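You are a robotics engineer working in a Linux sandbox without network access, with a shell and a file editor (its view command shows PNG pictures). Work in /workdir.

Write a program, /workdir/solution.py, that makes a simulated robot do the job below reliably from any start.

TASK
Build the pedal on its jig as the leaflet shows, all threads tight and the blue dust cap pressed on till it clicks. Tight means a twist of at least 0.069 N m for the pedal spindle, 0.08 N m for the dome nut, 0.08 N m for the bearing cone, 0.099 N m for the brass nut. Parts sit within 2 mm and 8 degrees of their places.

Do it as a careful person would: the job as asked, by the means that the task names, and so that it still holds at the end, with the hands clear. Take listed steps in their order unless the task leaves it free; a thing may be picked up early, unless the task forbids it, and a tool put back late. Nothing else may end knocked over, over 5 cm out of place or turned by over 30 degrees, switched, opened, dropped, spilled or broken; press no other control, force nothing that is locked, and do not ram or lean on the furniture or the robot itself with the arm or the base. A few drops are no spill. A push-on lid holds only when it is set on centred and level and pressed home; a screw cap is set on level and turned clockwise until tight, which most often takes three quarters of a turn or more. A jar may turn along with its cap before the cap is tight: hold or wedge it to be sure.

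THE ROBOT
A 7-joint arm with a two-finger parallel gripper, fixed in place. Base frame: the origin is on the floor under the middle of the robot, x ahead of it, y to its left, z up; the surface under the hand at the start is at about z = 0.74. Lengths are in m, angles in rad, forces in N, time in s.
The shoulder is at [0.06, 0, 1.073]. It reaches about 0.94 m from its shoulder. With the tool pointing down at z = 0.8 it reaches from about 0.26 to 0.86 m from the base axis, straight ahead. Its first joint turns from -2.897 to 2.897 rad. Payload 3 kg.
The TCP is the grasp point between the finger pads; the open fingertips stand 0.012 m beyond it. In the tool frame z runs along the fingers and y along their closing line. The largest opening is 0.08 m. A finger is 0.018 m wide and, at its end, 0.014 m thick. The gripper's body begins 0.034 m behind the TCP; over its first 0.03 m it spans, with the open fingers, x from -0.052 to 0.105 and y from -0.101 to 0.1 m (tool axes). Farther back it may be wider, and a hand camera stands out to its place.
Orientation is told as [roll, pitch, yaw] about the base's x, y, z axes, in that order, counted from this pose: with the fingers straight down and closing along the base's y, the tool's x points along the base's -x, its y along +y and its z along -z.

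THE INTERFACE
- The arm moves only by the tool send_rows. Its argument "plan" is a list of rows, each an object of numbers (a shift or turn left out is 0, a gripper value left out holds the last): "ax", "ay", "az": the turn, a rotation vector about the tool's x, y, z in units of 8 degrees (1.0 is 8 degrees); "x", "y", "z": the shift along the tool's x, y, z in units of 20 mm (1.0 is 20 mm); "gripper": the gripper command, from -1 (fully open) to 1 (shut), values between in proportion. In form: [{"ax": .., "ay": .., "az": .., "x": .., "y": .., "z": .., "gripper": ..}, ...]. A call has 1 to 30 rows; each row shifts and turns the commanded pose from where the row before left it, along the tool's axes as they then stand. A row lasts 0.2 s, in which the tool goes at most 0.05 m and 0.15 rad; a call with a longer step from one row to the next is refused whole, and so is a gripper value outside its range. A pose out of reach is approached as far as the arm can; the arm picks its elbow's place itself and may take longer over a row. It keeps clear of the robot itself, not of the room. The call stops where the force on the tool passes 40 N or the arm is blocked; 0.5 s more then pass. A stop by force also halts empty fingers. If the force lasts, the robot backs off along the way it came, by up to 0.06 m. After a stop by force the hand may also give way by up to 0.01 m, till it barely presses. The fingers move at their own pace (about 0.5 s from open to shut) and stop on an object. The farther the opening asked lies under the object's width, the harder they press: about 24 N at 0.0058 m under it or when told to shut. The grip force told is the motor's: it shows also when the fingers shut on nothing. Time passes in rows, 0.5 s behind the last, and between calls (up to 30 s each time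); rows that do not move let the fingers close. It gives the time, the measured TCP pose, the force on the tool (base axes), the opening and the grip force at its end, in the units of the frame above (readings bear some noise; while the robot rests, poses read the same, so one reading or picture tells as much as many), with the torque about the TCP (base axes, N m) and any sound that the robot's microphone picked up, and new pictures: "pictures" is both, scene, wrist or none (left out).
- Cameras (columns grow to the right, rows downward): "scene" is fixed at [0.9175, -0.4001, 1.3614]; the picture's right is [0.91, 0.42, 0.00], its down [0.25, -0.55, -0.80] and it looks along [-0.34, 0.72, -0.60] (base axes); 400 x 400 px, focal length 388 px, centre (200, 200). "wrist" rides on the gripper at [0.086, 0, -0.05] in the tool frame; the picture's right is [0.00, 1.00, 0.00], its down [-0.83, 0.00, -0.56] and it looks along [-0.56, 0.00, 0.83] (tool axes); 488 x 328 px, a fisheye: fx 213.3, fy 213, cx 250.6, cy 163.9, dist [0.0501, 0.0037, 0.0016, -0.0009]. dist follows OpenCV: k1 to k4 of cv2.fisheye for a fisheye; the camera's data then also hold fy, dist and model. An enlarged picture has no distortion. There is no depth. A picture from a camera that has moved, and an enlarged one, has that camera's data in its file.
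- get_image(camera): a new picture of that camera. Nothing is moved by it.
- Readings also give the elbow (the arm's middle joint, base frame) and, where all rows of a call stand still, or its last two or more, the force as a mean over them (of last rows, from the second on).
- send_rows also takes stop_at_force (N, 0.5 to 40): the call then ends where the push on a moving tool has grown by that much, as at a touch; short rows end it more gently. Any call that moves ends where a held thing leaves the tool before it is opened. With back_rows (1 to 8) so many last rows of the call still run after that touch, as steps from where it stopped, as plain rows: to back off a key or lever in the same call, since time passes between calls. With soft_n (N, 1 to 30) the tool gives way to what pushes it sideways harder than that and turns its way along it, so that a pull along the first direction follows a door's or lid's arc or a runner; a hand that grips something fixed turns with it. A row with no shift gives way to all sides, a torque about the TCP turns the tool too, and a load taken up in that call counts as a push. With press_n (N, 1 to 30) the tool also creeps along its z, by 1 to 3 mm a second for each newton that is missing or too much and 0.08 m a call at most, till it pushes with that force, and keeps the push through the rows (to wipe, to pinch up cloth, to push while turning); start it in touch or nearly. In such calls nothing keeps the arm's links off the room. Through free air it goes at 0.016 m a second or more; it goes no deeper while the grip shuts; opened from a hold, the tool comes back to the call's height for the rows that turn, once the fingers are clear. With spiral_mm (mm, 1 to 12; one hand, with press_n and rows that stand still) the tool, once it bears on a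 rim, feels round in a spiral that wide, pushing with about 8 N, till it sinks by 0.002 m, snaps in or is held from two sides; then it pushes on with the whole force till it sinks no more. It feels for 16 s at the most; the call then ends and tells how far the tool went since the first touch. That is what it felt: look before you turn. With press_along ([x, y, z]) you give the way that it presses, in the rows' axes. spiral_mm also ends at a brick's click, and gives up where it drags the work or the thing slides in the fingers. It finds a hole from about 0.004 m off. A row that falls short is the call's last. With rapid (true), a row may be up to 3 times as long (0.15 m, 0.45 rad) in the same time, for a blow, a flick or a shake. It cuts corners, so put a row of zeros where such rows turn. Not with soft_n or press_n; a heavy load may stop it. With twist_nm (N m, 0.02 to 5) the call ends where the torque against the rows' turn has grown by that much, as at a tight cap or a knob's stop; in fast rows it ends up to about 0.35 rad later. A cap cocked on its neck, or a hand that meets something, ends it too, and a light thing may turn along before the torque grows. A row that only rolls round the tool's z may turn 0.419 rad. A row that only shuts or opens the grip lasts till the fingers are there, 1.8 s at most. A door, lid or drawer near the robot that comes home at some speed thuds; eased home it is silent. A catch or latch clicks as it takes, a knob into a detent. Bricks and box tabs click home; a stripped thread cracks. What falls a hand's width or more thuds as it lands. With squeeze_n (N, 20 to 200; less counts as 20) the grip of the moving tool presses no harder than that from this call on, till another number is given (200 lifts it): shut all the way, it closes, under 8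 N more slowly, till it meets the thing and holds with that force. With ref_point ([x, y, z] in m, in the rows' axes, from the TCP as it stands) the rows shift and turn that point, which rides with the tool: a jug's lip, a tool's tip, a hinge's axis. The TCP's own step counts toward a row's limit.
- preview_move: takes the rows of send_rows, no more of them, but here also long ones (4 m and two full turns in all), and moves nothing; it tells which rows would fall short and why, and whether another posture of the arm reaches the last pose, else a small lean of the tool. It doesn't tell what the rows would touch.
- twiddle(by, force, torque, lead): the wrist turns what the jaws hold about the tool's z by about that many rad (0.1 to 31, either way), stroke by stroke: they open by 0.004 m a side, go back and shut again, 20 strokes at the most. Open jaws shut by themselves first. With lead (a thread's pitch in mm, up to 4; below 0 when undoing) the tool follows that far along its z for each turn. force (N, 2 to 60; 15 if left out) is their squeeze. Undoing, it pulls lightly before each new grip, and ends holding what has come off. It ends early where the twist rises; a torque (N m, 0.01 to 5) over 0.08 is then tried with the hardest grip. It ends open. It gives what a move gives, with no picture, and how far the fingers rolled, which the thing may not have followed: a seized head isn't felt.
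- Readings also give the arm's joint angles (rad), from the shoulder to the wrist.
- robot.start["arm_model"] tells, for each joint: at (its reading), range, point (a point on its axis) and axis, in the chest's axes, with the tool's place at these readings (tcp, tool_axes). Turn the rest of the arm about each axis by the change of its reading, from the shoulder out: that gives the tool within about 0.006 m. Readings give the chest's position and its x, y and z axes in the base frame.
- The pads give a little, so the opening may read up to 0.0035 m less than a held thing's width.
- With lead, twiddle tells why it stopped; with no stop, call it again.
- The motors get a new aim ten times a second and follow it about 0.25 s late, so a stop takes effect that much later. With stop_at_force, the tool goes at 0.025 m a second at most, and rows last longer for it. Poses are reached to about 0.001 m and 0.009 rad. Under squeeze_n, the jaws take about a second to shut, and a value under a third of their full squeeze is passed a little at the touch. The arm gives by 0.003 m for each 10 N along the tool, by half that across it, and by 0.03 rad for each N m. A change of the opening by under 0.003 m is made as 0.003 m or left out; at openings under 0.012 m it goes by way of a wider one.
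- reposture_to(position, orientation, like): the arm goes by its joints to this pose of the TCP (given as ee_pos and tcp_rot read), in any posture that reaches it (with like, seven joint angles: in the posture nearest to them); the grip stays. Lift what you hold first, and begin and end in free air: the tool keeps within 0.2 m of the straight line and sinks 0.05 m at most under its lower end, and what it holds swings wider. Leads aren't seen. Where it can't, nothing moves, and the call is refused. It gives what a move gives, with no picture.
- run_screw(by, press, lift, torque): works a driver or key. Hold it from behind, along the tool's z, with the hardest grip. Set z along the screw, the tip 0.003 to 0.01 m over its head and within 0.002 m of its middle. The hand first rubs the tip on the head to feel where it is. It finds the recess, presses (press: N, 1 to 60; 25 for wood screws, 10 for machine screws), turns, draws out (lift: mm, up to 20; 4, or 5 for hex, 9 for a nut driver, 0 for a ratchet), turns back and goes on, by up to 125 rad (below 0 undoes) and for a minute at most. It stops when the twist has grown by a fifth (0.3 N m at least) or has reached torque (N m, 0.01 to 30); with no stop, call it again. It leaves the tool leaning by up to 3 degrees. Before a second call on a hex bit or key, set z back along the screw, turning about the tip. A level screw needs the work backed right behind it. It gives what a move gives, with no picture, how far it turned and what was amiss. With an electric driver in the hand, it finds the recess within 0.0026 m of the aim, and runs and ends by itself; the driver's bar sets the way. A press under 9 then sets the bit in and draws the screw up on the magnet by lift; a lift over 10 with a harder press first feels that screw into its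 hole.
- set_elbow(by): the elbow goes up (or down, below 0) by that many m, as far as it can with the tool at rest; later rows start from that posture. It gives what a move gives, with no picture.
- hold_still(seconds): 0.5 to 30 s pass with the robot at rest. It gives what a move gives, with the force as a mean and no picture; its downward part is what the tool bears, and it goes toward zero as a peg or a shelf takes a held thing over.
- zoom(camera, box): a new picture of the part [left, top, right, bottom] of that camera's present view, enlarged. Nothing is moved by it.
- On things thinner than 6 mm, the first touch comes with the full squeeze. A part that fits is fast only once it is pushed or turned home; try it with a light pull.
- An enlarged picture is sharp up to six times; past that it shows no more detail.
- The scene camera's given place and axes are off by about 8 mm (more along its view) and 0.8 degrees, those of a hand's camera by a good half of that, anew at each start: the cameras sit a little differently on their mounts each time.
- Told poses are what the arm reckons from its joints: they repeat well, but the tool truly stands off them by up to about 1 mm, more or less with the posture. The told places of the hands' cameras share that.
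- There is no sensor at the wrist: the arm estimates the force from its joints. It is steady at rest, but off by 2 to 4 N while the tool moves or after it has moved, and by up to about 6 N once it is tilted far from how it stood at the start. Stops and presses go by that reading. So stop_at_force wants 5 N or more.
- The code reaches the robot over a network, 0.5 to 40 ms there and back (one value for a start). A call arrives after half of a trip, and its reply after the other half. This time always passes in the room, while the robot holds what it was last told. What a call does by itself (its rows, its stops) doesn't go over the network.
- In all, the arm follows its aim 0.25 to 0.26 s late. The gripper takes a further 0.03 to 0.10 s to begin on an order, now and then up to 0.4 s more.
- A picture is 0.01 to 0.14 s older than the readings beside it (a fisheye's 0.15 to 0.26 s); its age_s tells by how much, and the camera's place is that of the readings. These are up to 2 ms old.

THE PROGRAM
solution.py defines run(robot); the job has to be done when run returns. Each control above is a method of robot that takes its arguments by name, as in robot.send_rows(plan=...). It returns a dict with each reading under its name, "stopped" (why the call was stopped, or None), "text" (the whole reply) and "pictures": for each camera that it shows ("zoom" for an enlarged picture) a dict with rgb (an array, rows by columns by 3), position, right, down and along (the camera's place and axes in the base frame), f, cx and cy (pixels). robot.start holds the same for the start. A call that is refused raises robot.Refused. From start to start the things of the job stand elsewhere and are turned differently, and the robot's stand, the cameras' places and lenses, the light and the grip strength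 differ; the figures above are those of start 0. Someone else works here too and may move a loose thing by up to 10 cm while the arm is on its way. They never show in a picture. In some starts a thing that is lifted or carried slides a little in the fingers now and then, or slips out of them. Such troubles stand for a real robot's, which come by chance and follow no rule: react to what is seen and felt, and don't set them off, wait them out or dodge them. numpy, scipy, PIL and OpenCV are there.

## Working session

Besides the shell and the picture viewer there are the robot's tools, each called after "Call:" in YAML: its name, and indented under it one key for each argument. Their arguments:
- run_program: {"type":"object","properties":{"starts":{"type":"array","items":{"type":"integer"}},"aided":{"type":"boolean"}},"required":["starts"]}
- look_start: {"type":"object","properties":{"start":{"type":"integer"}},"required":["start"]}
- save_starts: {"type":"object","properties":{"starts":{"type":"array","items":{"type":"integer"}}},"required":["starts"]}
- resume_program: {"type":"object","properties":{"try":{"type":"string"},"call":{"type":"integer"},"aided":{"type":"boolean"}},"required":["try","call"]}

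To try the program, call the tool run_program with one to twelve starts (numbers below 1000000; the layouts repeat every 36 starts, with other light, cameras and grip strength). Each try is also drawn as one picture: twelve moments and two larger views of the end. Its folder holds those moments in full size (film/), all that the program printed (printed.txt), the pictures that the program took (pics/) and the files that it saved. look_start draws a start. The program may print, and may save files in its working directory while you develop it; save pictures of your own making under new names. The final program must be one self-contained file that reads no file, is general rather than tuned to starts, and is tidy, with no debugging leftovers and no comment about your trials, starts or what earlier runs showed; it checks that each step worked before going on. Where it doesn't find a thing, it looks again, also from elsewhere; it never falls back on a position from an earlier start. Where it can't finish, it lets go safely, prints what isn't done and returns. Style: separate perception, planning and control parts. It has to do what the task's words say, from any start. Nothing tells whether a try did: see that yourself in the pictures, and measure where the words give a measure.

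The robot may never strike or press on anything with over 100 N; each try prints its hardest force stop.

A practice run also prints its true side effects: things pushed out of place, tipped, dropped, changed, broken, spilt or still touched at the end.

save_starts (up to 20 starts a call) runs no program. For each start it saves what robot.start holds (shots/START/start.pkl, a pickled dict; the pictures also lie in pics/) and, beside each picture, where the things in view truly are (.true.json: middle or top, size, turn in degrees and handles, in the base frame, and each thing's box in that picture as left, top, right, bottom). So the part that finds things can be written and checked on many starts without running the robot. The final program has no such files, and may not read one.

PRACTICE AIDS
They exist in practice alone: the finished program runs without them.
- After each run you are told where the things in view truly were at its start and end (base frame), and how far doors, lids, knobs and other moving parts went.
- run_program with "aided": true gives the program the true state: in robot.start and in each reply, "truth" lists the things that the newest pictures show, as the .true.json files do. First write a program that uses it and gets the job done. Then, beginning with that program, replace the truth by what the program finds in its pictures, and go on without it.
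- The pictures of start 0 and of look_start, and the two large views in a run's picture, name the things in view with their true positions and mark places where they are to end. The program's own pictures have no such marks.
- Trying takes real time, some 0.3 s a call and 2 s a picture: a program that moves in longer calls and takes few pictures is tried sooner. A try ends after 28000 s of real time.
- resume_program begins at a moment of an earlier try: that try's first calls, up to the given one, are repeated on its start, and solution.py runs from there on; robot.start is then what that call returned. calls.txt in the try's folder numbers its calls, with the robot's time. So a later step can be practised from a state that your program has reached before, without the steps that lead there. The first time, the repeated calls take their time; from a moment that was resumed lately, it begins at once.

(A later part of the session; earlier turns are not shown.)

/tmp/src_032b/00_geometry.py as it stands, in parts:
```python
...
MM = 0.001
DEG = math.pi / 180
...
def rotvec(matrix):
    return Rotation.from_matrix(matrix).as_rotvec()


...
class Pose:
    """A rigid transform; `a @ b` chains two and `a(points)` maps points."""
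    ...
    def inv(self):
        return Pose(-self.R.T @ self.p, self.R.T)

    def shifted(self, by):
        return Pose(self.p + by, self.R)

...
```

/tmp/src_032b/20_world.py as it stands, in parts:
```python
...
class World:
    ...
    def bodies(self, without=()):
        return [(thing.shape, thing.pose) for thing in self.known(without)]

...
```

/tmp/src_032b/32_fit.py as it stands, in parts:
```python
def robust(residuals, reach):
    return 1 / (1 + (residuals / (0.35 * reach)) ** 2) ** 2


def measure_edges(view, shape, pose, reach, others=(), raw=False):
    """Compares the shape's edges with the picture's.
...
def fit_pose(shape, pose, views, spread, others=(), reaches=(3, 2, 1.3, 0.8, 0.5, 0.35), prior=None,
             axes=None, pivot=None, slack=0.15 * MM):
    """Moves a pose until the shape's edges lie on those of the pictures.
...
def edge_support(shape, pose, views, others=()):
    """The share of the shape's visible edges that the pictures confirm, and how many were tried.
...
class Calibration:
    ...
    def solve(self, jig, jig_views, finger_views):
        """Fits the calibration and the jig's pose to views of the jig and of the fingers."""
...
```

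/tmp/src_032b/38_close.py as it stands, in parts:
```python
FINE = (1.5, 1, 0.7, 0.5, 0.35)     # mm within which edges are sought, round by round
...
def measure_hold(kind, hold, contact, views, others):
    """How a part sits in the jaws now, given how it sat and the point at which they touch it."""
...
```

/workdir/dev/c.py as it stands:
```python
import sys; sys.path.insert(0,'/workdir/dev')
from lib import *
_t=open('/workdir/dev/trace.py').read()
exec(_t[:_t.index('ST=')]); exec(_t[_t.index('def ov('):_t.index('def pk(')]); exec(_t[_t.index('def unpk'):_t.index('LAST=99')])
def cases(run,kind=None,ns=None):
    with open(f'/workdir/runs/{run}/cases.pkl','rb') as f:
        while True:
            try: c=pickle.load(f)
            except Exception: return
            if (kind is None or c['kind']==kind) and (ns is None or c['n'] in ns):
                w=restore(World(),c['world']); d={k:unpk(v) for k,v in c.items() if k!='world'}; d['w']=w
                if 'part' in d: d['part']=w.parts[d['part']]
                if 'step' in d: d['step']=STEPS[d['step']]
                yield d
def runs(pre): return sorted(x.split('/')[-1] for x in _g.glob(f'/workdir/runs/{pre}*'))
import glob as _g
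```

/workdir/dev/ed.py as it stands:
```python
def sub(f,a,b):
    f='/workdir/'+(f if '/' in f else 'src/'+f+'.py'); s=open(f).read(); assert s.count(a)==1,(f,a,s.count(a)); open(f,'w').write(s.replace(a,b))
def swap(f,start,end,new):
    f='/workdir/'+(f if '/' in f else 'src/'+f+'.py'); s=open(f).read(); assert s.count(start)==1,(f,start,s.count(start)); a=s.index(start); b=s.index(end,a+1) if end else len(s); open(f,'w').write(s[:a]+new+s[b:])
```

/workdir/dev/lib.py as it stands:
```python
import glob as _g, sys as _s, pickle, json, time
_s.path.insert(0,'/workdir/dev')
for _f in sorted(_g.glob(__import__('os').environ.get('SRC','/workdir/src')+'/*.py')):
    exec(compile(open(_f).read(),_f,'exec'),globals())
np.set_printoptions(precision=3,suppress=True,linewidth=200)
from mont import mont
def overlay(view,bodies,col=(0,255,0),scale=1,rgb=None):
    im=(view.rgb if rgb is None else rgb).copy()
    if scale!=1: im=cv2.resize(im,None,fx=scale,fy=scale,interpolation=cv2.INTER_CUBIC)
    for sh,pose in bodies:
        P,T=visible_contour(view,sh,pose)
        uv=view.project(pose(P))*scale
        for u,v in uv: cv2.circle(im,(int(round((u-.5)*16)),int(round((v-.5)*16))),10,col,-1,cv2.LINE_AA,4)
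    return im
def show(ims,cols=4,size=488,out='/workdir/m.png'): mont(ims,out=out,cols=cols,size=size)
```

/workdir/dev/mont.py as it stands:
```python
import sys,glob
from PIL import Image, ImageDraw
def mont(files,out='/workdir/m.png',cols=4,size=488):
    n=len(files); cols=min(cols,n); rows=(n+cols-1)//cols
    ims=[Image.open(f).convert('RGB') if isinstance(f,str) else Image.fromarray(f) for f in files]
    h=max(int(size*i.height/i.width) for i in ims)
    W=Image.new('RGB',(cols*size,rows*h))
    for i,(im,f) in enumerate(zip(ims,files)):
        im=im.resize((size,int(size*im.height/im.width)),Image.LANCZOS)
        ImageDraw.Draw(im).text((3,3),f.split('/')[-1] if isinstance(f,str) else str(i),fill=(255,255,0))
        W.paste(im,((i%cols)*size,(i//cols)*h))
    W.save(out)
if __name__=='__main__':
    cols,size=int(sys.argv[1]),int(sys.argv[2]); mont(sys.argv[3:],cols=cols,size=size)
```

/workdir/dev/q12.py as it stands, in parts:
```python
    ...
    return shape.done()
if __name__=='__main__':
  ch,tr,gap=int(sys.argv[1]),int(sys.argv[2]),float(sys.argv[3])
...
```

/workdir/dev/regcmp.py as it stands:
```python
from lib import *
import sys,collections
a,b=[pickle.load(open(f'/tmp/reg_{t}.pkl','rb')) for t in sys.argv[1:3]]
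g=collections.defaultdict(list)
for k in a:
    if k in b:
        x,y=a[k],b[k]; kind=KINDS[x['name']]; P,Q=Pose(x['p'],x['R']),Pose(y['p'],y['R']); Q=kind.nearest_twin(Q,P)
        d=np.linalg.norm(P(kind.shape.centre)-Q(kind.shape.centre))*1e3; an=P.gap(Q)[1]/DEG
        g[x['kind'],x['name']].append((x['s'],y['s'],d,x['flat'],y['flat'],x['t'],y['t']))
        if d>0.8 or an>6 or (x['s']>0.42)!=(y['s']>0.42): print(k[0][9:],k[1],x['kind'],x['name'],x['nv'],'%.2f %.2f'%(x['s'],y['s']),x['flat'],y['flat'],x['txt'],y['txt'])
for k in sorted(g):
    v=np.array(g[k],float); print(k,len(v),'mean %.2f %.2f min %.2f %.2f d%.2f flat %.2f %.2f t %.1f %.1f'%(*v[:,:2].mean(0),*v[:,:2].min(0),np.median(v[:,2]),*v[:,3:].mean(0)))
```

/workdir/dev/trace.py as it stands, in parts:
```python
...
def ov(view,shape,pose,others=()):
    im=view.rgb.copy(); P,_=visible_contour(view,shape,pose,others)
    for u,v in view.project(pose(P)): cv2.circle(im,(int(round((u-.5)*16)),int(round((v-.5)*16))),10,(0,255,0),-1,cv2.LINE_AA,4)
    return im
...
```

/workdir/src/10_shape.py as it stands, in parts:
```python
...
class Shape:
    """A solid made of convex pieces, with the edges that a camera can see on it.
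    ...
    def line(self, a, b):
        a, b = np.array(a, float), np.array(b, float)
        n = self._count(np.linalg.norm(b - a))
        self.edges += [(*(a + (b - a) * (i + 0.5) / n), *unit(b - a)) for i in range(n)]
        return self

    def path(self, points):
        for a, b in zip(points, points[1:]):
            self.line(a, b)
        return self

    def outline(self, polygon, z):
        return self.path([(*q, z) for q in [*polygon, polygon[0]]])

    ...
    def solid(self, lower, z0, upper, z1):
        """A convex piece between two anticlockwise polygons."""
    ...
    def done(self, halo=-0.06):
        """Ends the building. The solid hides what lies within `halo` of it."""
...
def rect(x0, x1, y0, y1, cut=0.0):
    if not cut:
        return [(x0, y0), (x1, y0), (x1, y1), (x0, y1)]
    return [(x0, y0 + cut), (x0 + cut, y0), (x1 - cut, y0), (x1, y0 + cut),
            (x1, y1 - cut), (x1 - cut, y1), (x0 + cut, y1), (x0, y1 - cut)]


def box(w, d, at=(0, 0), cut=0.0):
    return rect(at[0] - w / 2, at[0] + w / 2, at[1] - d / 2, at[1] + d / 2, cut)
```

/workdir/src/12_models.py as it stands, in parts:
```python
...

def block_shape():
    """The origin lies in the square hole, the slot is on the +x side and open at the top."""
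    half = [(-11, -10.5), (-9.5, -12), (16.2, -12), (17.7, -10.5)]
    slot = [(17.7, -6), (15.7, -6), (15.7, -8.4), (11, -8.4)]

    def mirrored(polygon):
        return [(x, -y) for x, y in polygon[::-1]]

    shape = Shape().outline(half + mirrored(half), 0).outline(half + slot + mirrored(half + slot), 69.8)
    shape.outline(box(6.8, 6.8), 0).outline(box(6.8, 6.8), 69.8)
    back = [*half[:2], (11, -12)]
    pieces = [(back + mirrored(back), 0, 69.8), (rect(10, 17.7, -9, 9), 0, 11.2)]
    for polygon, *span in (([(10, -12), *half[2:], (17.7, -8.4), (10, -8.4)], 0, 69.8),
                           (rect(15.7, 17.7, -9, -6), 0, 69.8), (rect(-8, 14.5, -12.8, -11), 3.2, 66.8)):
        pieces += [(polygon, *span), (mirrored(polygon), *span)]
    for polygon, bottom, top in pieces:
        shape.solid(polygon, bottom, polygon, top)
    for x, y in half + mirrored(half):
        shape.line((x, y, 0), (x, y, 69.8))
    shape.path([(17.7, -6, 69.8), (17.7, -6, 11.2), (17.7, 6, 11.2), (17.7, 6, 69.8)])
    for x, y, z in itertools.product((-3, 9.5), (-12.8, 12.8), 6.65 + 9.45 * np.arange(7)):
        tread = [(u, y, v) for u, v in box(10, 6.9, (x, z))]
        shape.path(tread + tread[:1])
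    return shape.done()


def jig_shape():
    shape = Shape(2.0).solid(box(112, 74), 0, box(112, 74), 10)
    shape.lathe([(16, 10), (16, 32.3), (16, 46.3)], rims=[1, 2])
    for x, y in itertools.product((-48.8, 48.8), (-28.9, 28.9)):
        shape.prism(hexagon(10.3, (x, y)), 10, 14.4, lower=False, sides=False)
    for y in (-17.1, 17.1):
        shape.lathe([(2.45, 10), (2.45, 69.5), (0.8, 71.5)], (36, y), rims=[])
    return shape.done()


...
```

View /workdir/m.png

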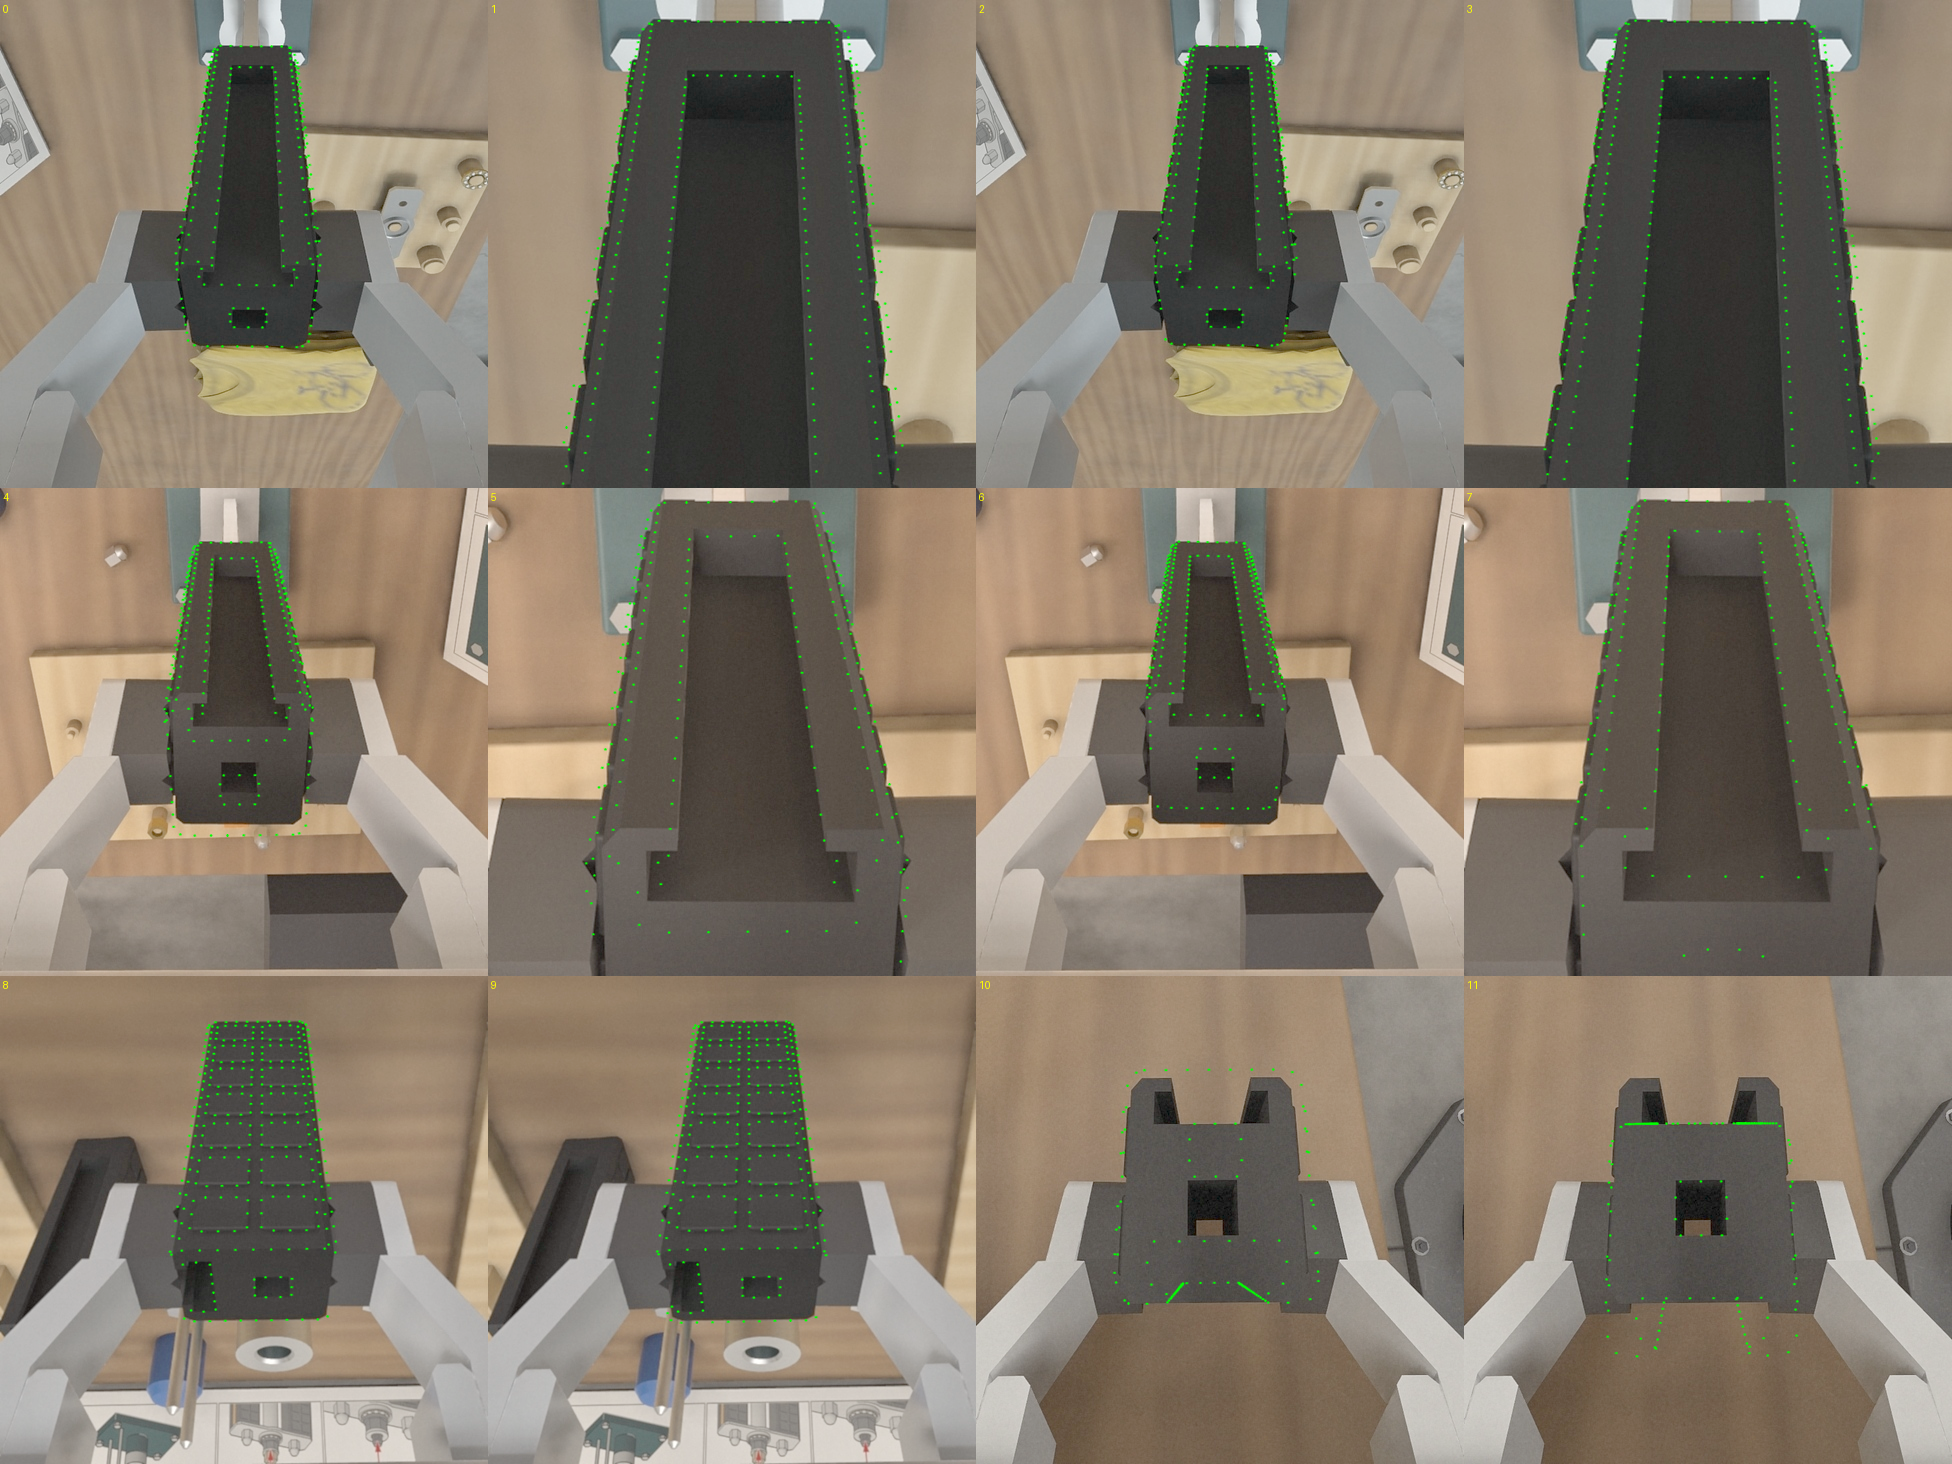

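```bash
cd /workdir/dev && cat > q16.py <<'EOF'
from c import *
from mont import mont
ims=[]
for r in runs('032'):
  for c in cases(r,'hold'):
    if c['part'].name!='block': continue
    sh=c['part'].shape; T=c['views'][0].tool; vs=c['views']; o=c['w'].bodies(); e=T@c['hold']; ct=c['contact']
    res=[]
    for dz in np.arange(-6,6.1,1.5):
      for dx in (-1.2,0,1.2):
        p=fit_pose(sh,e.shifted(T.R@[dx,0,dz]*MM),vs,(2,2,2,3,3,3),o,FINE,None,T.R,ct); res.append((edge_support(sh,p,vs,o)[0],p))
    s,p=max(res,key=rating); h=T.inv()@p; m=measure_hold(c['part'].kind,c['hold'],ct,vs,o)
    print(r[9:],c['n'],'%.2f'%s,np.round((h(ct)-c['hold'](ct))*1e3,1),np.round(rotvec(h.R@c['hold'].R.T)/DEG,1),'| %.2f'%edge_support(sh,T@m,vs,o)[0],np.round((m(ct)-c['hold'](ct))*1e3,1),np.round(rotvec(m.R@c['hold'].R.T)/DEG,1),'foot',np.round((h.p-m.p)*1e3,1),np.round((h.p-c['out'].p)*1e3,1))
    if (r[9:],c['n']) in (('77',66),('79',50),('84',4),('86',41)):
        for v in vs:
            v2=copy.copy(v); v2.rgb=(255*(v.rgb/255.)**0.6).astype(np.uint8); ims.append(ov(v2,sh,p,o))
mont(ims,cols=4,size=488)
EOF
python q16.py
```

```text
42 55 0.65 [-2.5 -0.   3.1] [ 0.4  0.4 -0.9] | 0.63 [-0.7  0.1  0.4] [0.4 0.3 0.7] foot [-1.7  0.1  2.7] [-1.7  0.1  2.8]
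42 60 0.84 [-2.2 -0.1  2.6] [ 0.2 -0.  -0.2] | 0.84 [-2.2 -0.1  2.7] [ 0.2 -0.  -0.2] foot [ 0.  -0.  -0.1] [-1.2 -0.2  1.5]
42 62 0.84 [-1.1 -0.2  1.8] [ 0.1 -0.1 -0.2] | 0.78 [-0.4 -0.1  0.3] [ 0.1 -0.3 -0.2] foot [-0.6 -0.1  1.5] [-1.  -0.2  1.4]
44 64 0.65 [-2.3 -0.   3. ] [ 0.   0.2 -1. ] | 0.62 [-0.3  0.1  0.3] [ 0.1 -0.2  0.5] foot [-1.6  0.1  2.6] [-1.6  0.   2.8]
44 69 0.78 [-2.8 -0.1  2.5] [ 0.1  1.  -0.4] | 0.74 [-0.4  0.1  0.1] [ 0.  -0.1 -0.2] foot [-1.3 -0.3  2.3] [-1.7 -0.4  3.1]
45 8 0.83 [-0.7 -0.1 -0.2] [-0.6 -0.4  0.4] | 0.81 [-0.6 -0.  -0.2] [-0.5 -0.4  0.4] foot [-0.1 -0.  -0.1] [-0.3 -0.3 -0.1]
45 50 0.81 [-1.8  0.   0.3] [0.  0.4 0. ] | 0.78 [-1.4 -0.   0.1] [0.1 0.6 0. ] foot [-0.4  0.  -0.1] [-0.8  0.1  0.5]
45 53 0.73 [-0.9 -0.1  2.3] [1.  0.8 0.1] | 0.62 [-0.4 -0.   0.2] [ 0.2 -1.5 -0.3] foot [ 1.  -0.3  0.2] [-0.6 -0.4  2.3]
45 57 0.67 [-1.9 -0.1  2.2] [-0.   0.5  0.8] | 0.64 [-0.4  0.1  0.2] [-0.   0.1  1. ] foot [-1.2 -0.2  2. ] [-1.3 -0.5  2.5]
45 62 0.69 [-2.2 -0.   1.8] [ 0.2  0.6 -0.2] | 0.70 [-1.6 -0.   0.9] [ 0.2  0.3 -0.2] foot [-0.2  0.   0.9] [-1.2 -0.1  2. ]
52 41 0.66 [-2.9  0.1  2.5] [-0.3  1.3 -1.2] | 0.61 [-0.9 -0.1  0.6] [-0.3  0.5 -0.5] foot [-1.1  0.2  2. ] [-1.4 -0.   2.5]
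52 46 0.69 [-2.5 -0.   2.2] [ 0.3  1.7 -0.3] | 0.65 [-0.1  0.2  0.4] [0.5 0.2 0.6] foot [-0.9  0.1  1.8] [-0.9  0.1  1.9]
52 48 0.70 [-2.7 -0.2  1.8] [-0.3  1.7 -1.3] | 0.64 [-0.2  0.   0.2] [0.  0.2 0. ] foot [-0.8  0.1  1.7] [-0.9  0.1  1.8]
73 5 0.72 [-4.5 -2.3 -0.2] [ 2.1 -3.2  3.2] | 0.47 [-3.4  0.   3.3] [ 0.1 13.9 -0. ] foot [ -7.8  -4.6 -11.5] [-5.1 -4.6 -2.3]
73 37 0.67 [-3.4  0.1  5.4] [-0.2 -0.7 -0.6] | 0.60 [-1.3  0.1  0.6] [-0.2  0.2  0.4] foot [-3.   0.   4.8] [-3.6  0.3  6. ]
73 42 0.71 [-1.5 -0.2  5. ] [-0.2 -1.5 -0.4] | 0.67 [-0.9 -0.2  0.7] [ 0.2  0.8 -0.4] foot [-2.9  0.3  4.2] [-3.7  0.2  5.5]
75 38 0.69 [-0.3  0.2  3.4] [-0.5 -2.4  1.2] | 0.62 [-0.6 -0.1  0.2] [-0.9  0.1 -0.7] foot [-2.3 -0.3  3. ] [-2.3 -0.3  3.1]
75 43 0.70 [-1.5  0.1  3.9] [-0.3 -0.1 -0.9] | 0.69 [-0.1 -0.1  0.8] [-0.3  0.3 -0.5] foot [-1.8  0.3  3.1] [-1.9  0.7  3.3]
75 45 0.71 [-1.8 -0.1  4.2] [-0.6 -0.6 -0.2] | 0.71 [-0.9 -0.1  0.4] [-0.5  0.7 -0.8] foot [-2.3  0.1  3.8] [-2.5  0.7  4.1]
77 14 0.69 [0.8 0.5 0.3] [ 0.3 -0.4  0.4] | 0.65 [ 0.6 -0.1  0.4] [ 0.  -0.3 -0.2] foot [0.1 0.7 0. ] [ 0.2  0.6 -0.1]
77 66 0.62 [-1.  -0.   4.3] [ 0.  -1.9  1.3] | 0.62 [-0.6  0.1  0.3] [-0.3  0.3  0.8] foot [-2.7 -0.5  3.9] [-3.1 -0.7  4.8]
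77 71 0.62 [-2.5  0.   5.5] [-0.   0.1 -0.7] | 0.62 [-0.7  0.1  1. ] [0.  0.8 0.7] foot [-2.5  0.   4.4] [-3.1  0.   5.7]
77 73 0.64 [-3.3 -0.1  5.5] [0.2 0.1 0.5] | 0.60 [-1.5  0.1  1.1] [0.1 0.9 0.5] foot [-2.7 -0.4  4.4] [-3.5 -0.3  5.6]
79 4 0.65 [ 0.2 -0.2 -0.1] [ 0.9 -0.1  1.4] | 0.62 [-0.  0.  0.] [ 0.4 -0.2  0.1] foot [ 0.1 -0.4 -0.1] [ 0.2 -1.  -0.2]
79 45 0.65 [-3.  -0.1  4.9] [0.  0.1 0.9] | 0.61 [-0.9 -0.2  0.7] [ 0.   0.7 -0.4] foot [-2.7  0.   4.2] [-3.4 -0.1  5.4]
79 50 0.73 [-0.9 -0.1  3.4] [-0.5 -0.4  1.6] | 0.65 [-1.4  0.1  5.6] [-0.3 -1.3  0.7] foot [ 1.4 -0.2 -1.9] [-3.  -0.4  3.5]
79 52 0.72 [-1.6 -0.1  3. ] [-0.2 -1.4  1.7] | 0.56 [-0.8  0.  -0.1] [ 0.  -1.2  1. ] foot [-1.  -0.2  3. ] [-3.5 -0.5  2.6]
84 4 0.61 [-1.1 -0.2  0.7] [ 0.4 -0.2  0.6] | 0.56 [-0.3 -0.   0.1] [ 0.4 -0.6  0.1] foot [-0.4 -0.2  0.7] [-0.1 -0.7  0.1]
84 50 0.59 [-3.6 -0.1  5.5] [ 0.3 -0.2 -0.9] | 0.57 [-1.3  0.1  0.6] [0.2 0.6 0.5] foot [-3.1 -0.2  4.8] [-3.6 -0.   5.8]
84 52 0.63 [-4.   0.2  3.1] [ 0.1  2.3 -1.8] | 0.53 [-1.2  0.1  0.6] [0.2 1.  0.3] foot [-1.5  0.3  2.5] [-1.8  0.1  3.4]
84 57 0.64 [-3.3  0.   5.4] [ 0.  0. -1.] | 0.60 [-1.1  0.1  0.8] [0.  0.7 0.3] foot [-2.8 -0.1  4.6] [-3.5  0.1  5.7]
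86 5 0.59 [-1.8  0.1  1. ] [0.6 0.3 0.7] | 0.51 [-0.2  0.   0.1] [ 0.5 -0.7 -0.1] foot [-0.5 -0.1  1. ] [-0.4 -0.4  0.9]
86 41 0.64 [-3.3  0.   5.6] [ 0.5 -0.7 -0.1] | 0.61 [-1.4  0.1  0.9] [0.5 0.2 0.1] foot [-2.8 -0.1  4.6] [-3.5 -0.1  6. ]
86 46 0.64 [-2.7 -0.1  4.9] [ 0.6 -0.4  0.8] | 0.62 [-1.1  0.1  0.3] [0.5 0.5 0.6] foot [-2.5 -0.3  4.5] [-2.8 -0.1  4.9]
91 35 0.65 [-2.3 -0.2  5.1] [ 0.4 -0.4  0.1] | 0.61 [-0.8  0.1  0.8] [0.4 0.3 0.3] foot [-2.2 -0.5  4.4] [-2.3 -0.4  4.5]
91 41 0.67 [-3.5 -0.   6.1] [-0.1  0.1 -0.8] | 0.58 [-1.4  0.1  1.2] [-0.1  0.8  0.3] foot [-2.9 -0.2  4.8] [-3.3  0.   5.8]
```

View /workdir/m.png

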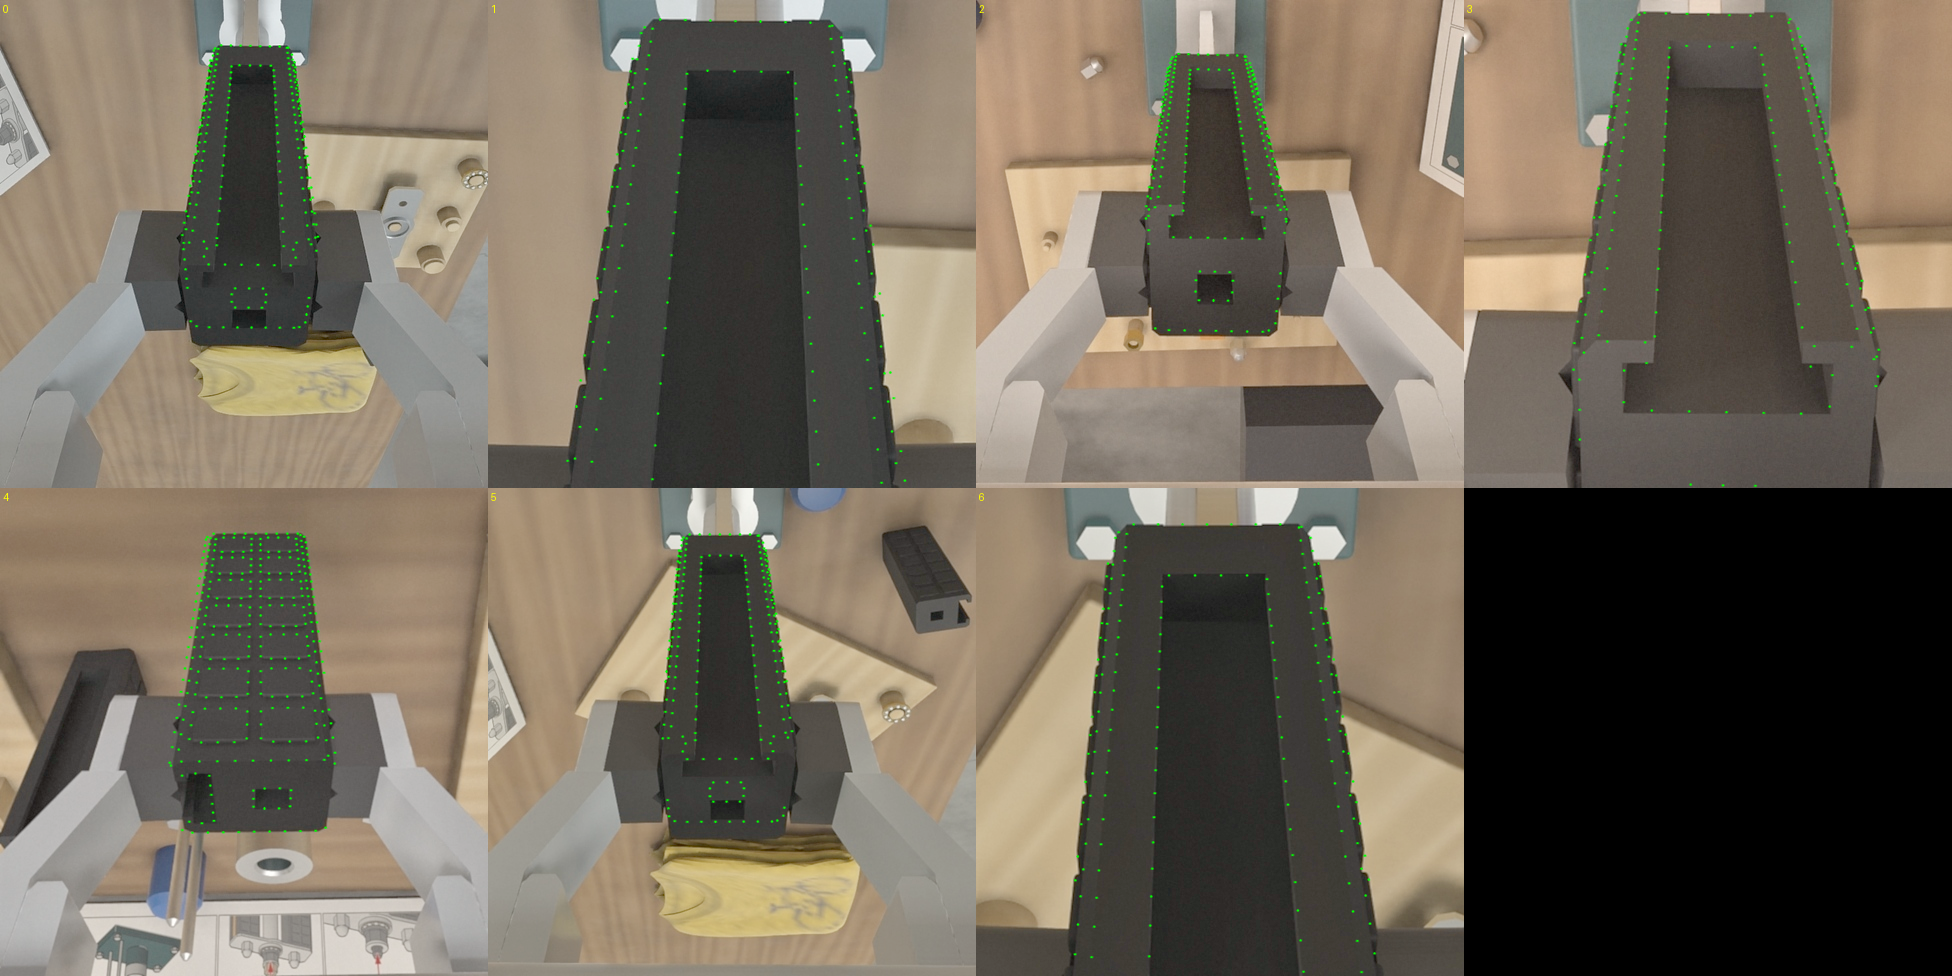

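```bash
cd /workdir/dev && cat > q17.py <<'EOF'
from c import *
from scipy.spatial import cKDTree
P0=dict(xb=-11,xf=17.7,hw=12,ch=1.5,ty=12.8,win=6,sx0=11,sx1=15.7,sh=8.4,fl=11.2,H=69.8,hole=6.8,tx1=-3,tx2=9.5,tw=10,tl=6.9,tz=6.65,tp=9.45)
class S2(Shape):
    counts=None
    def _count(s,l):
        if s.rec: S2.counts.append(Shape._count(s,l)); return S2.counts[-1]
        s.i+=1; return S2.counts[s.i-1]
def build(P,rec=False):
    globals().update({'_'+k:v for k,v in P.items()})
    half = [(_xb, _ch-_hw), (_xb+_ch, -_hw), (_xf-_ch, -_hw), (_xf, _ch-_hw)]
    slot = [(_xf, -_win), (_sx1, -_win), (_sx1, -_sh), (_sx0, -_sh)]
    mirrored=lambda polygon: [(x, -y) for x, y in polygon[::-1]]
    shape=S2(); shape.rec=rec; shape.i=0
    if rec: S2.counts=[]
    shape.outline(half + mirrored(half), 0).outline(half + slot + mirrored(half + slot), _H)
    shape.outline(box(_hole, _hole), 0).outline(box(_hole, _hole), _H)
    back = [*half[:2], (_sx0, -_hw)]
    pieces = [(back + mirrored(back), 0, _H), (rect(10, _xf, -9, 9), 0, _fl)]
    for polygon, *span in (([(10, -_hw), *half[2:], (_xf, -_sh), (10, -_sh)], 0, _H),
                           (rect(_sx1, _xf, -9, -_win), 0, _H), (rect(_tx1-_tw/2, _tx2+_tw/2, -_ty, -11), _tz-_tl/2, _tz+6*_tp+_tl/2)):
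        pieces += [(polygon, *span), (mirrored(polygon), *span)]
    for polygon, bottom, top in pieces:
        shape.solid(polygon, bottom, polygon, top)
    for x, y in half + mirrored(half):
        shape.line((x, y, 0), (x, y, _H))
    shape.path([(_xf, -_win, _H), (_xf, -_win, _fl), (_xf, _win, _fl), (_xf, _win, _H)])
    for x, y, z in itertools.product((_tx1, _tx2), (-_ty, _ty), _tz + _tp * np.arange(7)):
        tread = [(u, y, v) for u, v in box(_tw, _tl, (x, z))]
        shape.path(tread + tread[:1])
    return shape.done()
if __name__=='__main__':
  reg=pickle.load(open('/tmp/reg_new.pkl','rb')); data=[]
  for r in runs('032'):
    for c in cases(r):
        if c['kind'] in('confirm','line','hold') and c['part'].name=='block':
            d=reg[r,c['n']]
            if c['kind']=='hold':
                if (r[9:],c['n']) in (('73',5),('79',50),('79',52),('42',60),('42',62),('45',53)): continue
                data.append([c,c['views'][0].tool@c['out'],(.5,.2,.4,1,1,1)])
            elif d['s']>0.65 and d['flat'] and d['R'][2,2]>0.99: data.append([c,Pose(d['p'],d['R']),(2,2,.15,.3,.3,5)])
  print(len(data)); P=dict(P0); build(P,True); keys=list(P)
  for it,reach in enumerate((0.8,0.7,0.5,0.4,0.4)):
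    sh=build(P); D=np.stack([(build({**P,k:P[k]+0.01}).edges[:,:3]-sh.edges[:,:3])/0.01 for k in keys],-1); tree=cKDTree(sh.edges[:,:3])
    H=np.eye(len(keys))/1.0; g=np.array([P0[k]-P[k] for k in keys])/1.0; sc=[]
    for d in data:
        c,prior,spread=d[:3]; o=c['w'].bodies([c['part']]); hold=c['kind']=='hold'; A=c['views'][0].tool.R if hold else np.eye(3); piv=c['contact'] if hold else np.zeros(3)
        p=fit_pose(sh,d[3] if len(d)>3 else prior,c['views'],spread,o,(reach,)*2,prior,A,piv); d[3:]=[p]; sc.append(edge_support(sh,p,c['views'],o)[0])
        Js,rs,ws=[],[],[]; nv=len(c['views'])
        for i,v in enumerate(c['views']):
            m=measure_edges(v,sh,p,reach*MM,o)
            if m is None: continue
            pts,ways,off,trust,px=m; idx=tree.query(p.inv()(pts))[1]
            S=np.zeros((len(pts),3*nv)); S[:,3*i:3*i+3]=ways
            Js.append(np.hstack([np.einsum('ni,nik->nk',ways@p.R,D[idx]),ways@A,np.cross(pts-p(piv),ways)@A,S])); rs.append(off); ws.append(trust*robust(off,2*reach*MM)*min(1,60/len(pts))/(0.1*MM)**2)
        J,rr,w=np.vstack(Js),np.concatenate(rs),np.concatenate(ws); n=len(keys)
        Hf=J.T@(J*w[:,None]); gf=J.T@(w*rr); st=1/np.r_[np.array(spread)*np.repeat([MM,DEG],3),[0.15*MM]*(3*nv)]**2
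        Hf[n:,n:]+=np.diag(st); gf[n:n+6]-=st[:6]*np.r_[(p(piv)-prior(piv))@A,rotvec(p.R@prior.R.T)@A]; inv=np.linalg.inv(Hf[n:,n:])
        H+=Hf[:n,:n]-Hf[:n,n:]@inv@Hf[n:,:n]; g+=gf[:n]-Hf[:n,n:]@inv@gf[n:]
    st=np.linalg.solve(H,g); P={k:P[k]+s for k,s in zip(keys,st)}
    print('%.3f'%np.mean(sc),{k:round(float(v),2) for k,v in P.items()})
EOF
OMP_NUM_THREADS=1 python q17.py
```

```text
76
0.707 {'xb': -10.95, 'xf': 17.75, 'hw': 12.08, 'ch': 1.56, 'ty': 12.74, 'win': 5.82, 'sx0': 11.0, 'sx1': 15.67, 'sh': 8.31, 'fl': 10.51, 'H': 69.56, 'hole': 6.66, 'tx1': -3.06, 'tx2': 9.44, 'tw': 9.98, 'tl': 7.36, 'tz': 6.24, 'tp': 9.45}
0.734 {'xb': -10.97, 'xf': 17.8, 'hw': 12.15, 'ch': 1.68, 'ty': 12.71, 'win': 5.75, 'sx0': 11.0, 'sx1': 15.69, 'sh': 8.28, 'fl': 10.16, 'H': 69.46, 'hole': 6.63, 'tx1': -3.09, 'tx2': 9.41, 'tw': 9.98, 'tl': 7.56, 'tz': 6.04, 'tp': 9.45}
0.738 {'xb': -10.99, 'xf': 17.8, 'hw': 12.19, 'ch': 1.77, 'ty': 12.69, 'win': 5.72, 'sx0': 10.98, 'sx1': 15.66, 'sh': 8.25, 'fl': 10.06, 'H': 69.39, 'hole': 6.62, 'tx1': -3.13, 'tx2': 9.39, 'tw': 9.98, 'tl': 7.65, 'tz': 5.94, 'tp': 9.44}
0.733 {'xb': -11.02, 'xf': 17.82, 'hw': 12.22, 'ch': 1.84, 'ty': 12.66, 'win': 5.69, 'sx0': 10.97, 'sx1': 15.65, 'sh': 8.23, 'fl': 10.11, 'H': 69.37, 'hole': 6.62, 'tx1': -3.17, 'tx2': 9.37, 'tw': 9.99, 'tl': 7.72, 'tz': 5.88, 'tp': 9.44}
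0.730 {'xb': -11.03, 'xf': 17.83, 'hw': 12.24, 'ch': 1.9, 'ty': 12.62, 'win': 5.67, 'sx0': 10.97, 'sx1': 15.65, 'sh': 8.2, 'fl': 10.14, 'H': 69.36, 'hole': 6.62, 'tx1': -3.21, 'tx2': 9.35, 'tw': 10.01, 'tl': 7.77, 'tz': 5.81, 'tp': 9.43}
```

```bash
cd /workdir/dev && python - <<'EOF'
from ed import *
swap('12_models','def block_shape','def jig_shape','''def block_shape():
    """The origin lies in the square hole, the slot is on the +x side and open at the top."""
    half, top = [(-11, -10.5), (-9.4, -12.1), (16.2, -12.1), (17.8, -10.5)], 69.6
    slot = [(17.8, -5.7), (15.7, -5.7), (15.7, -8.25), (11, -8.25)]

    def mirrored(polygon):
        return [(x, -y) for x, y in polygon[::-1]]

    shape = Shape().outline(half + mirrored(half), 0).outline(half + slot + mirrored(half + slot), top)
    shape.outline(box(6.6, 6.6), 0).outline(box(6.6, 6.6), top)
    back = [*half[:2], (11, -12.1)]
    pieces = [(back + mirrored(back), 0, top), (rect(10, 17.8, -9, 9), 0, 10.1)]
    for polygon, *span in (([(10, -12.1), *half[2:], (17.8, -8.25), (10, -8.25)], 0, top),
                           (rect(15.7, 17.8, -9, -5.7), 0, top), (rect(-8, 14.4, -12.7, -11), 2.6, 66.8)):
        pieces += [(polygon, *span), (mirrored(polygon), *span)]
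    for polygon, z0, z1 in pieces:
        shape.solid(polygon, z0, polygon, z1)
    for x, y in half + mirrored(half):
        shape.line((x, y, 0), (x, y, top))
    shape.path([(17.8, -5.7, top), (17.8, -5.7, 10.1), (17.8, 5.7, 10.1), (17.8, 5.7, top)])
    for x, y, z in itertools.product((-3, 9.4), (-12.7, 12.7), 6.35 + 9.45 * np.arange(7)):
        tread = [(u, y, v) for u, v in box(10, 7.5, (x, z))]
        shape.path(tread + tread[:1])
    return shape.done()


''')
EOF
export OMP_NUM_THREADS=1; (python reg.py new2 032 block & python q16.py > /tmp/q16.txt; wait); python regcmp.py new new2; cat /tmp/q16.txt
```

```text
42 60 hold block 2 0.84 0.76 True True (-29.4 -1.3 150.4 y-179.3 t0.1) (-29.4 -1.3 152.7 y-178.9 t0.0)
45 3 examine block 2 0.70 0.74 False False (101.2 -232.3 12.6 y176.1 t90.0) (99.3 -162.6 12.5 y-3.9 t90.0)
45 4 confirm block 3 0.48 0.46 False False (96.3 -233.0 10.4 y48.7 t90.1) (95.8 -234.8 10.6 y44.7 t90.1)
45 6 examine block 2 0.74 0.75 False True (94.4 -231.9 13.1 y-4.0 t90.1) (99.1 -162.7 13.0 y-3.9 t90.2)
45 9 examine block 1 0.16 0.19 False False (-78.7 120.4 12.8 y161.5 t90.0) (-71.5 125.2 12.7 y-164.5 t90.0)
45 10 examine block 2 0.11 0.11 False False (-64.7 110.8 70.3 y17.1 t180.0) (-62.5 107.9 0.1 y122.6 t0.0)
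45 11 examine block 3 0.10 0.13 False False (-66.1 111.2 69.5 y111.9 t180.0) (-86.6 128.7 13.0 y-179.8 t90.0)
45 53 hold block 1 0.62 0.80 True True (-100.2 -143.4 22.0 y87.6 t3.7) (-100.3 -142.4 22.1 y87.5 t3.6)
45 62 hold block 2 0.70 0.80 True True (-27.2 0.5 153.4 y-179.9 t0.3) (-27.8 0.5 153.9 y179.8 t0.3)
73 2 examine block 1 0.85 0.80 False False (-45.4 -137.5 17.6 y105.3 t90.0) (-45.2 -67.7 17.7 y15.6 t90.0)
73 4 confirm block 3 0.82 0.70 False False (-45.6 -137.1 17.8 y-154.1 t90.0) (-45.6 -67.6 11.0 y-88.7 t90.2)
73 5 hold block 1 0.47 0.48 True True (-130.1 -180.9 17.4 y176.8 t9.1) (-130.3 -180.8 18.2 y176.8 t9.1)
77 9 examine block 1 0.82 0.72 True False (177.1 -227.5 12.8 y-164.2 t89.9) (158.0 -160.4 12.7 y-164.0 t89.9)
79 50 hold block 2 0.65 0.72 True True (-28.0 1.4 150.2 y177.9 t1.9) (-28.3 1.6 151.4 y179.0 t2.4)
79 52 hold block 2 0.56 0.71 True True (-28.4 1.7 155.7 y178.4 t1.4) (-28.4 1.9 150.6 y179.2 t1.9)
('confirm', 'block') 32 mean 0.77 0.76 min 0.48 0.46 d0.32 flat 0.91 0.94 t 0.3 0.3
('examine', 'block') 53 mean 0.77 0.76 min 0.10 0.11 d0.21 flat 0.70 0.62 t 1.1 1.1
('hold', 'block') 36 mean 0.64 0.74 min 0.47 0.48 d0.28 flat 1.00 1.00 t 0.2 0.2
('line', 'block') 24 mean 0.73 0.73 min 0.08 0.08 d0.18 flat 1.00 1.00 t 0.7 0.6
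42 55 0.78 [-1.7 -0.2  1.4] [0.4 0.6 0.6] | 0.79 [-1.1 -0.   0.4] [0.3 0.6 0.1] foot [-0.6 -0.3  0.9] [-0.7 -0.2  1.1]
42 60 0.85 [-1.9 -0.1  2.2] [ 0.3 -0.  -0.4] | 0.76 [-1.  -0.   0.6] [ 0.4 -0.2 -0.5] foot [-0.7 -0.   1.7] [-0.9 -0.2  1.2]
42 62 0.84 [-0.9 -0.2  1.4] [ 0.  -0.1 -0.2] | 0.82 [-0.1 -0.   0.1] [ 0.3 -0.2 -0.6] foot [-0.6 -0.   1.4] [-0.8 -0.2  1.1]
44 64 0.79 [-1.3 -0.1  0.9] [-0.   0.3  0.4] | 0.78 [-0.7 -0.   0.5] [-0.   0.1 -0.1] foot [-0.3 -0.2  0.5] [-0.4 -0.1  0.8]
44 69 0.80 [-2.5 -0.1  1.8] [ 0.   1.1 -0.3] | 0.77 [-0.5  0.   0.1] [ 0.   0.1 -0.1] foot [-1.  -0.2  1.7] [-1.3 -0.4  2.4]
45 8 0.82 [-0.5 -0.1 -0.3] [-0.8 -0.3  0.3] | 0.82 [-0.5 -0.  -0.2] [-0.6 -0.3  0.3] foot [-0.  -0.  -0.1] [-0.1 -0.2 -0.1]
45 50 0.85 [-1.2 -0.1  0.1] [0.7 0.8 0.2] | 0.83 [-1.   0.  -0.1] [0.4 0.8 0.2] foot [-0.3 -0.1  0. ] [-0.2 -0.2  0.7]
45 53 0.80 [ 0.1  0.1 -0.6] [ 0.3 -1.3 -0.5] | 0.80 [ 0.2 -0.  -0.8] [ 0.3 -1.6 -0.3] foot [ 0.1 -0.  -0.1] [-1.  -0.2  1.1]
45 57 0.79 [-0.9  0.   0.6] [0.  0.3 0.1] | 0.80 [-0.7  0.   0.4] [0.  0.2 0.1] foot [-0.1  0.   0.2] [-0.5 -0.3  0.8]
45 62 0.80 [-1.  -0.1  0.5] [0.1 0.2 0.2] | 0.80 [-0.9 -0.1  0.4] [0.1 0.2 0.1] foot [-0.1 -0.1  0.2] [-0.5 -0.1  0.7]
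52 41 0.74 [-1.7 -0.2  1.1] [-0.5  1.   0.6] | 0.75 [-0.7  0.1  0.3] [-0.4  0.4 -0.1] foot [-0.4 -0.2  0.9] [-0.6 -0.1  1.1]
52 46 0.77 [-1.2 -0.1  1.8] [0.5 0.4 0.7] | 0.82 [-0.7  0.   0.6] [0.4 0.7 0.3] foot [-0.8 -0.3  1.2] [-1.  -0.2  1.5]
52 48 0.77 [-1.3 -0.2  1.9] [ 0.   0.  -0.3] | 0.79 [-0.8 -0.1  0.4] [-0.1  0.6 -0.5] foot [-1.1 -0.3  1.5] [-1.3 -0.2  1.8]
73 5 0.77 [-5.2  0.   0.2] [ 0.2 -3.2 -0.3] | 0.48 [-2.8 -0.   2.7] [ 0.1 13.9 -0.1] foot [ -9.1   0.1 -10.4] [-5.8  0.1 -1.8]
73 37 0.77 [-2.3  0.   2.5] [-0.2 -0.2 -0.3] | 0.74 [-1.3 -0.1  0.5] [-0.2  0.1  0.2] foot [-1.4  0.2  2. ] [-2.   0.1  3.1]
73 42 0.81 [-2.  -0.   2.6] [ 0.2  0.5 -0.1] | 0.80 [-1.2 -0.1  0.7] [0.3 1.1 0.4] foot [-1.4  0.2  1.9] [-2.1  0.   3.3]
75 38 0.81 [-1.2 -0.   0.6] [-1.   0.3  0.3] | 0.82 [-0.9  0.   0.4] [-1.   0.1  0.3] foot [-0.1 -0.   0.2] [-0.4  0.   0.5]
75 43 0.81 [-0.6 -0.   2. ] [-0.2 -0.1  0.2] | 0.83 [-0.5 -0.   0.9] [-0.2  0.5  0.2] foot [-0.7  0.   1.1] [-1.   0.5  1.4]
75 45 0.81 [-1.  -0.2  0.7] [-0.6  0.5  0.5] | 0.82 [-0.7 -0.1  0.4] [-0.5  0.3  0.2] foot [-0.1 -0.1  0.2] [-0.5  0.5  0.6]
77 14 0.61 [-1.9 -0.   3.4] [-0.4  0.6 -0.4] | 0.60 [ 0.7 -0.1  0.2] [ 0.1 -0.5 -0.2] foot [-1.7  0.3  2.5] [-1.7  0.2  2.3]
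77 66 0.76 [-1.6 -0.1  1.1] [-0.4  0.9  0.2] | 0.76 [-1.1 -0.   0.7] [-0.4  0.6 -0. ] foot [-0.2 -0.1  0.4] [-0.8 -0.2  1.7]
77 71 0.72 [-1.7 -0.1  2.5] [-0.   0.8  0.4] | 0.75 [-0.7  0.1  0.8] [-0.1  0.9 -0.4] foot [-1.1 -0.3  1.7] [-1.6 -0.2  2.7]
77 73 0.72 [-2.7 -0.1  2.8] [0.1 1.  0.2] | 0.72 [-1.2  0.1  0.8] [ 0.   0.7 -0.4] foot [-1.2 -0.2  1.9] [-1.9 -0.1  3. ]
79 4 0.61 [ 0.5 -0.2 -0.4] [ 0.7 -0.2  0.8] | 0.59 [ 0.1  0.  -0.1] [ 0.4 -0.1 -0. ] foot [ 0.3 -0.2 -0.3] [ 0.5 -0.9 -0.5]
79 45 0.73 [-2.1  0.1  2.8] [ 0.   0.5 -0.6] | 0.75 [-1.  -0.1  0.7] [0.1 0.7 0.4] foot [-1.4  0.4  2.1] [-2.1  0.1  3.3]
79 50 0.80 [-0.   0.3  2.6] [ 0.1 -0.6 -0.6] | 0.72 [-0.3  0.1  4.7] [-0.2 -1.8 -0.3] foot [ 1.4 -0.  -1.7] [-2.3 -0.   2.7]
79 52 0.84 [-0.9  0.1  2.4] [ 0.2 -1.4  0.1] | 0.71 [-1.6  0.1  5. ] [ 0.1 -1.7  0.2] foot [ 1.   0.  -2.6] [-2.7 -0.1  2. ]
84 4 0.58 [-0.9 -0.5  0.4] [0.1 0.  0.5] | 0.54 [-0.2 -0.   0.1] [ 0.3 -0.7  0.1] foot [ 0.  -0.2  0.4] [ 0.3 -0.6 -0.2]
84 50 0.68 [-2.6 -0.2  2.9] [0.3 0.2 0.3] | 0.68 [-1.3  0.1  0.7] [ 0.2  0.4 -0.7] foot [-1.5 -0.3  2.2] [-2.1 -0.2  3.3]
84 52 0.73 [-2.9 -0.1  3.3] [-0.1  0.8  0.2] | 0.66 [-1.1  0.   0.6] [-0.1  0.7 -0.4] foot [-1.7 -0.2  2.7] [-2.3 -0.1  3.5]
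84 57 0.74 [-2.4 -0.2  3.1] [0.  0.4 0.6] | 0.73 [-1.1  0.1  0.8] [-0.   0.5 -0.5] foot [-1.4 -0.4  2.2] [-2.3 -0.2  3.4]
86 5 0.70 [-1.4 -0.   0.7] [0.2 0.1 0.2] | 0.65 [-0.6 -0.   0.2] [ 0.1 -0.4  0. ] foot [-0.3 -0.1  0.6] [-0.3  0.   0.6]
86 41 0.76 [-2.9  0.1  2.4] [ 0.6  0.8 -1. ] | 0.77 [-1.2 -0.1  0.7] [0.6 0.  0.2] foot [-0.9  0.4  1.7] [-1.6 -0.   2.9]
86 46 0.74 [-1.8  0.   1.1] [ 0.6  0.7 -0.3] | 0.77 [-1.1 -0.1  0.3] [0.7 0.4 0.3] foot [-0.5  0.2  0.8] [-0.7  0.1  1.2]
91 35 0.72 [-2.  -0.3  2.9] [0.4 0.4 0.6] | 0.69 [-0.6  0.1  0.6] [ 0.1  0.2 -0.7] foot [-1.1 -0.5  2.3] [-1.1 -0.4  2.1]
91 41 0.75 [-2.9 -0.2  3. ] [-0.1  1.3  0.7] | 0.71 [-1.1  0.1  1. ] [-0.1  0.5 -0.6] foot [-1.  -0.3  2. ] [-1.5 -0.1  2.8]
```

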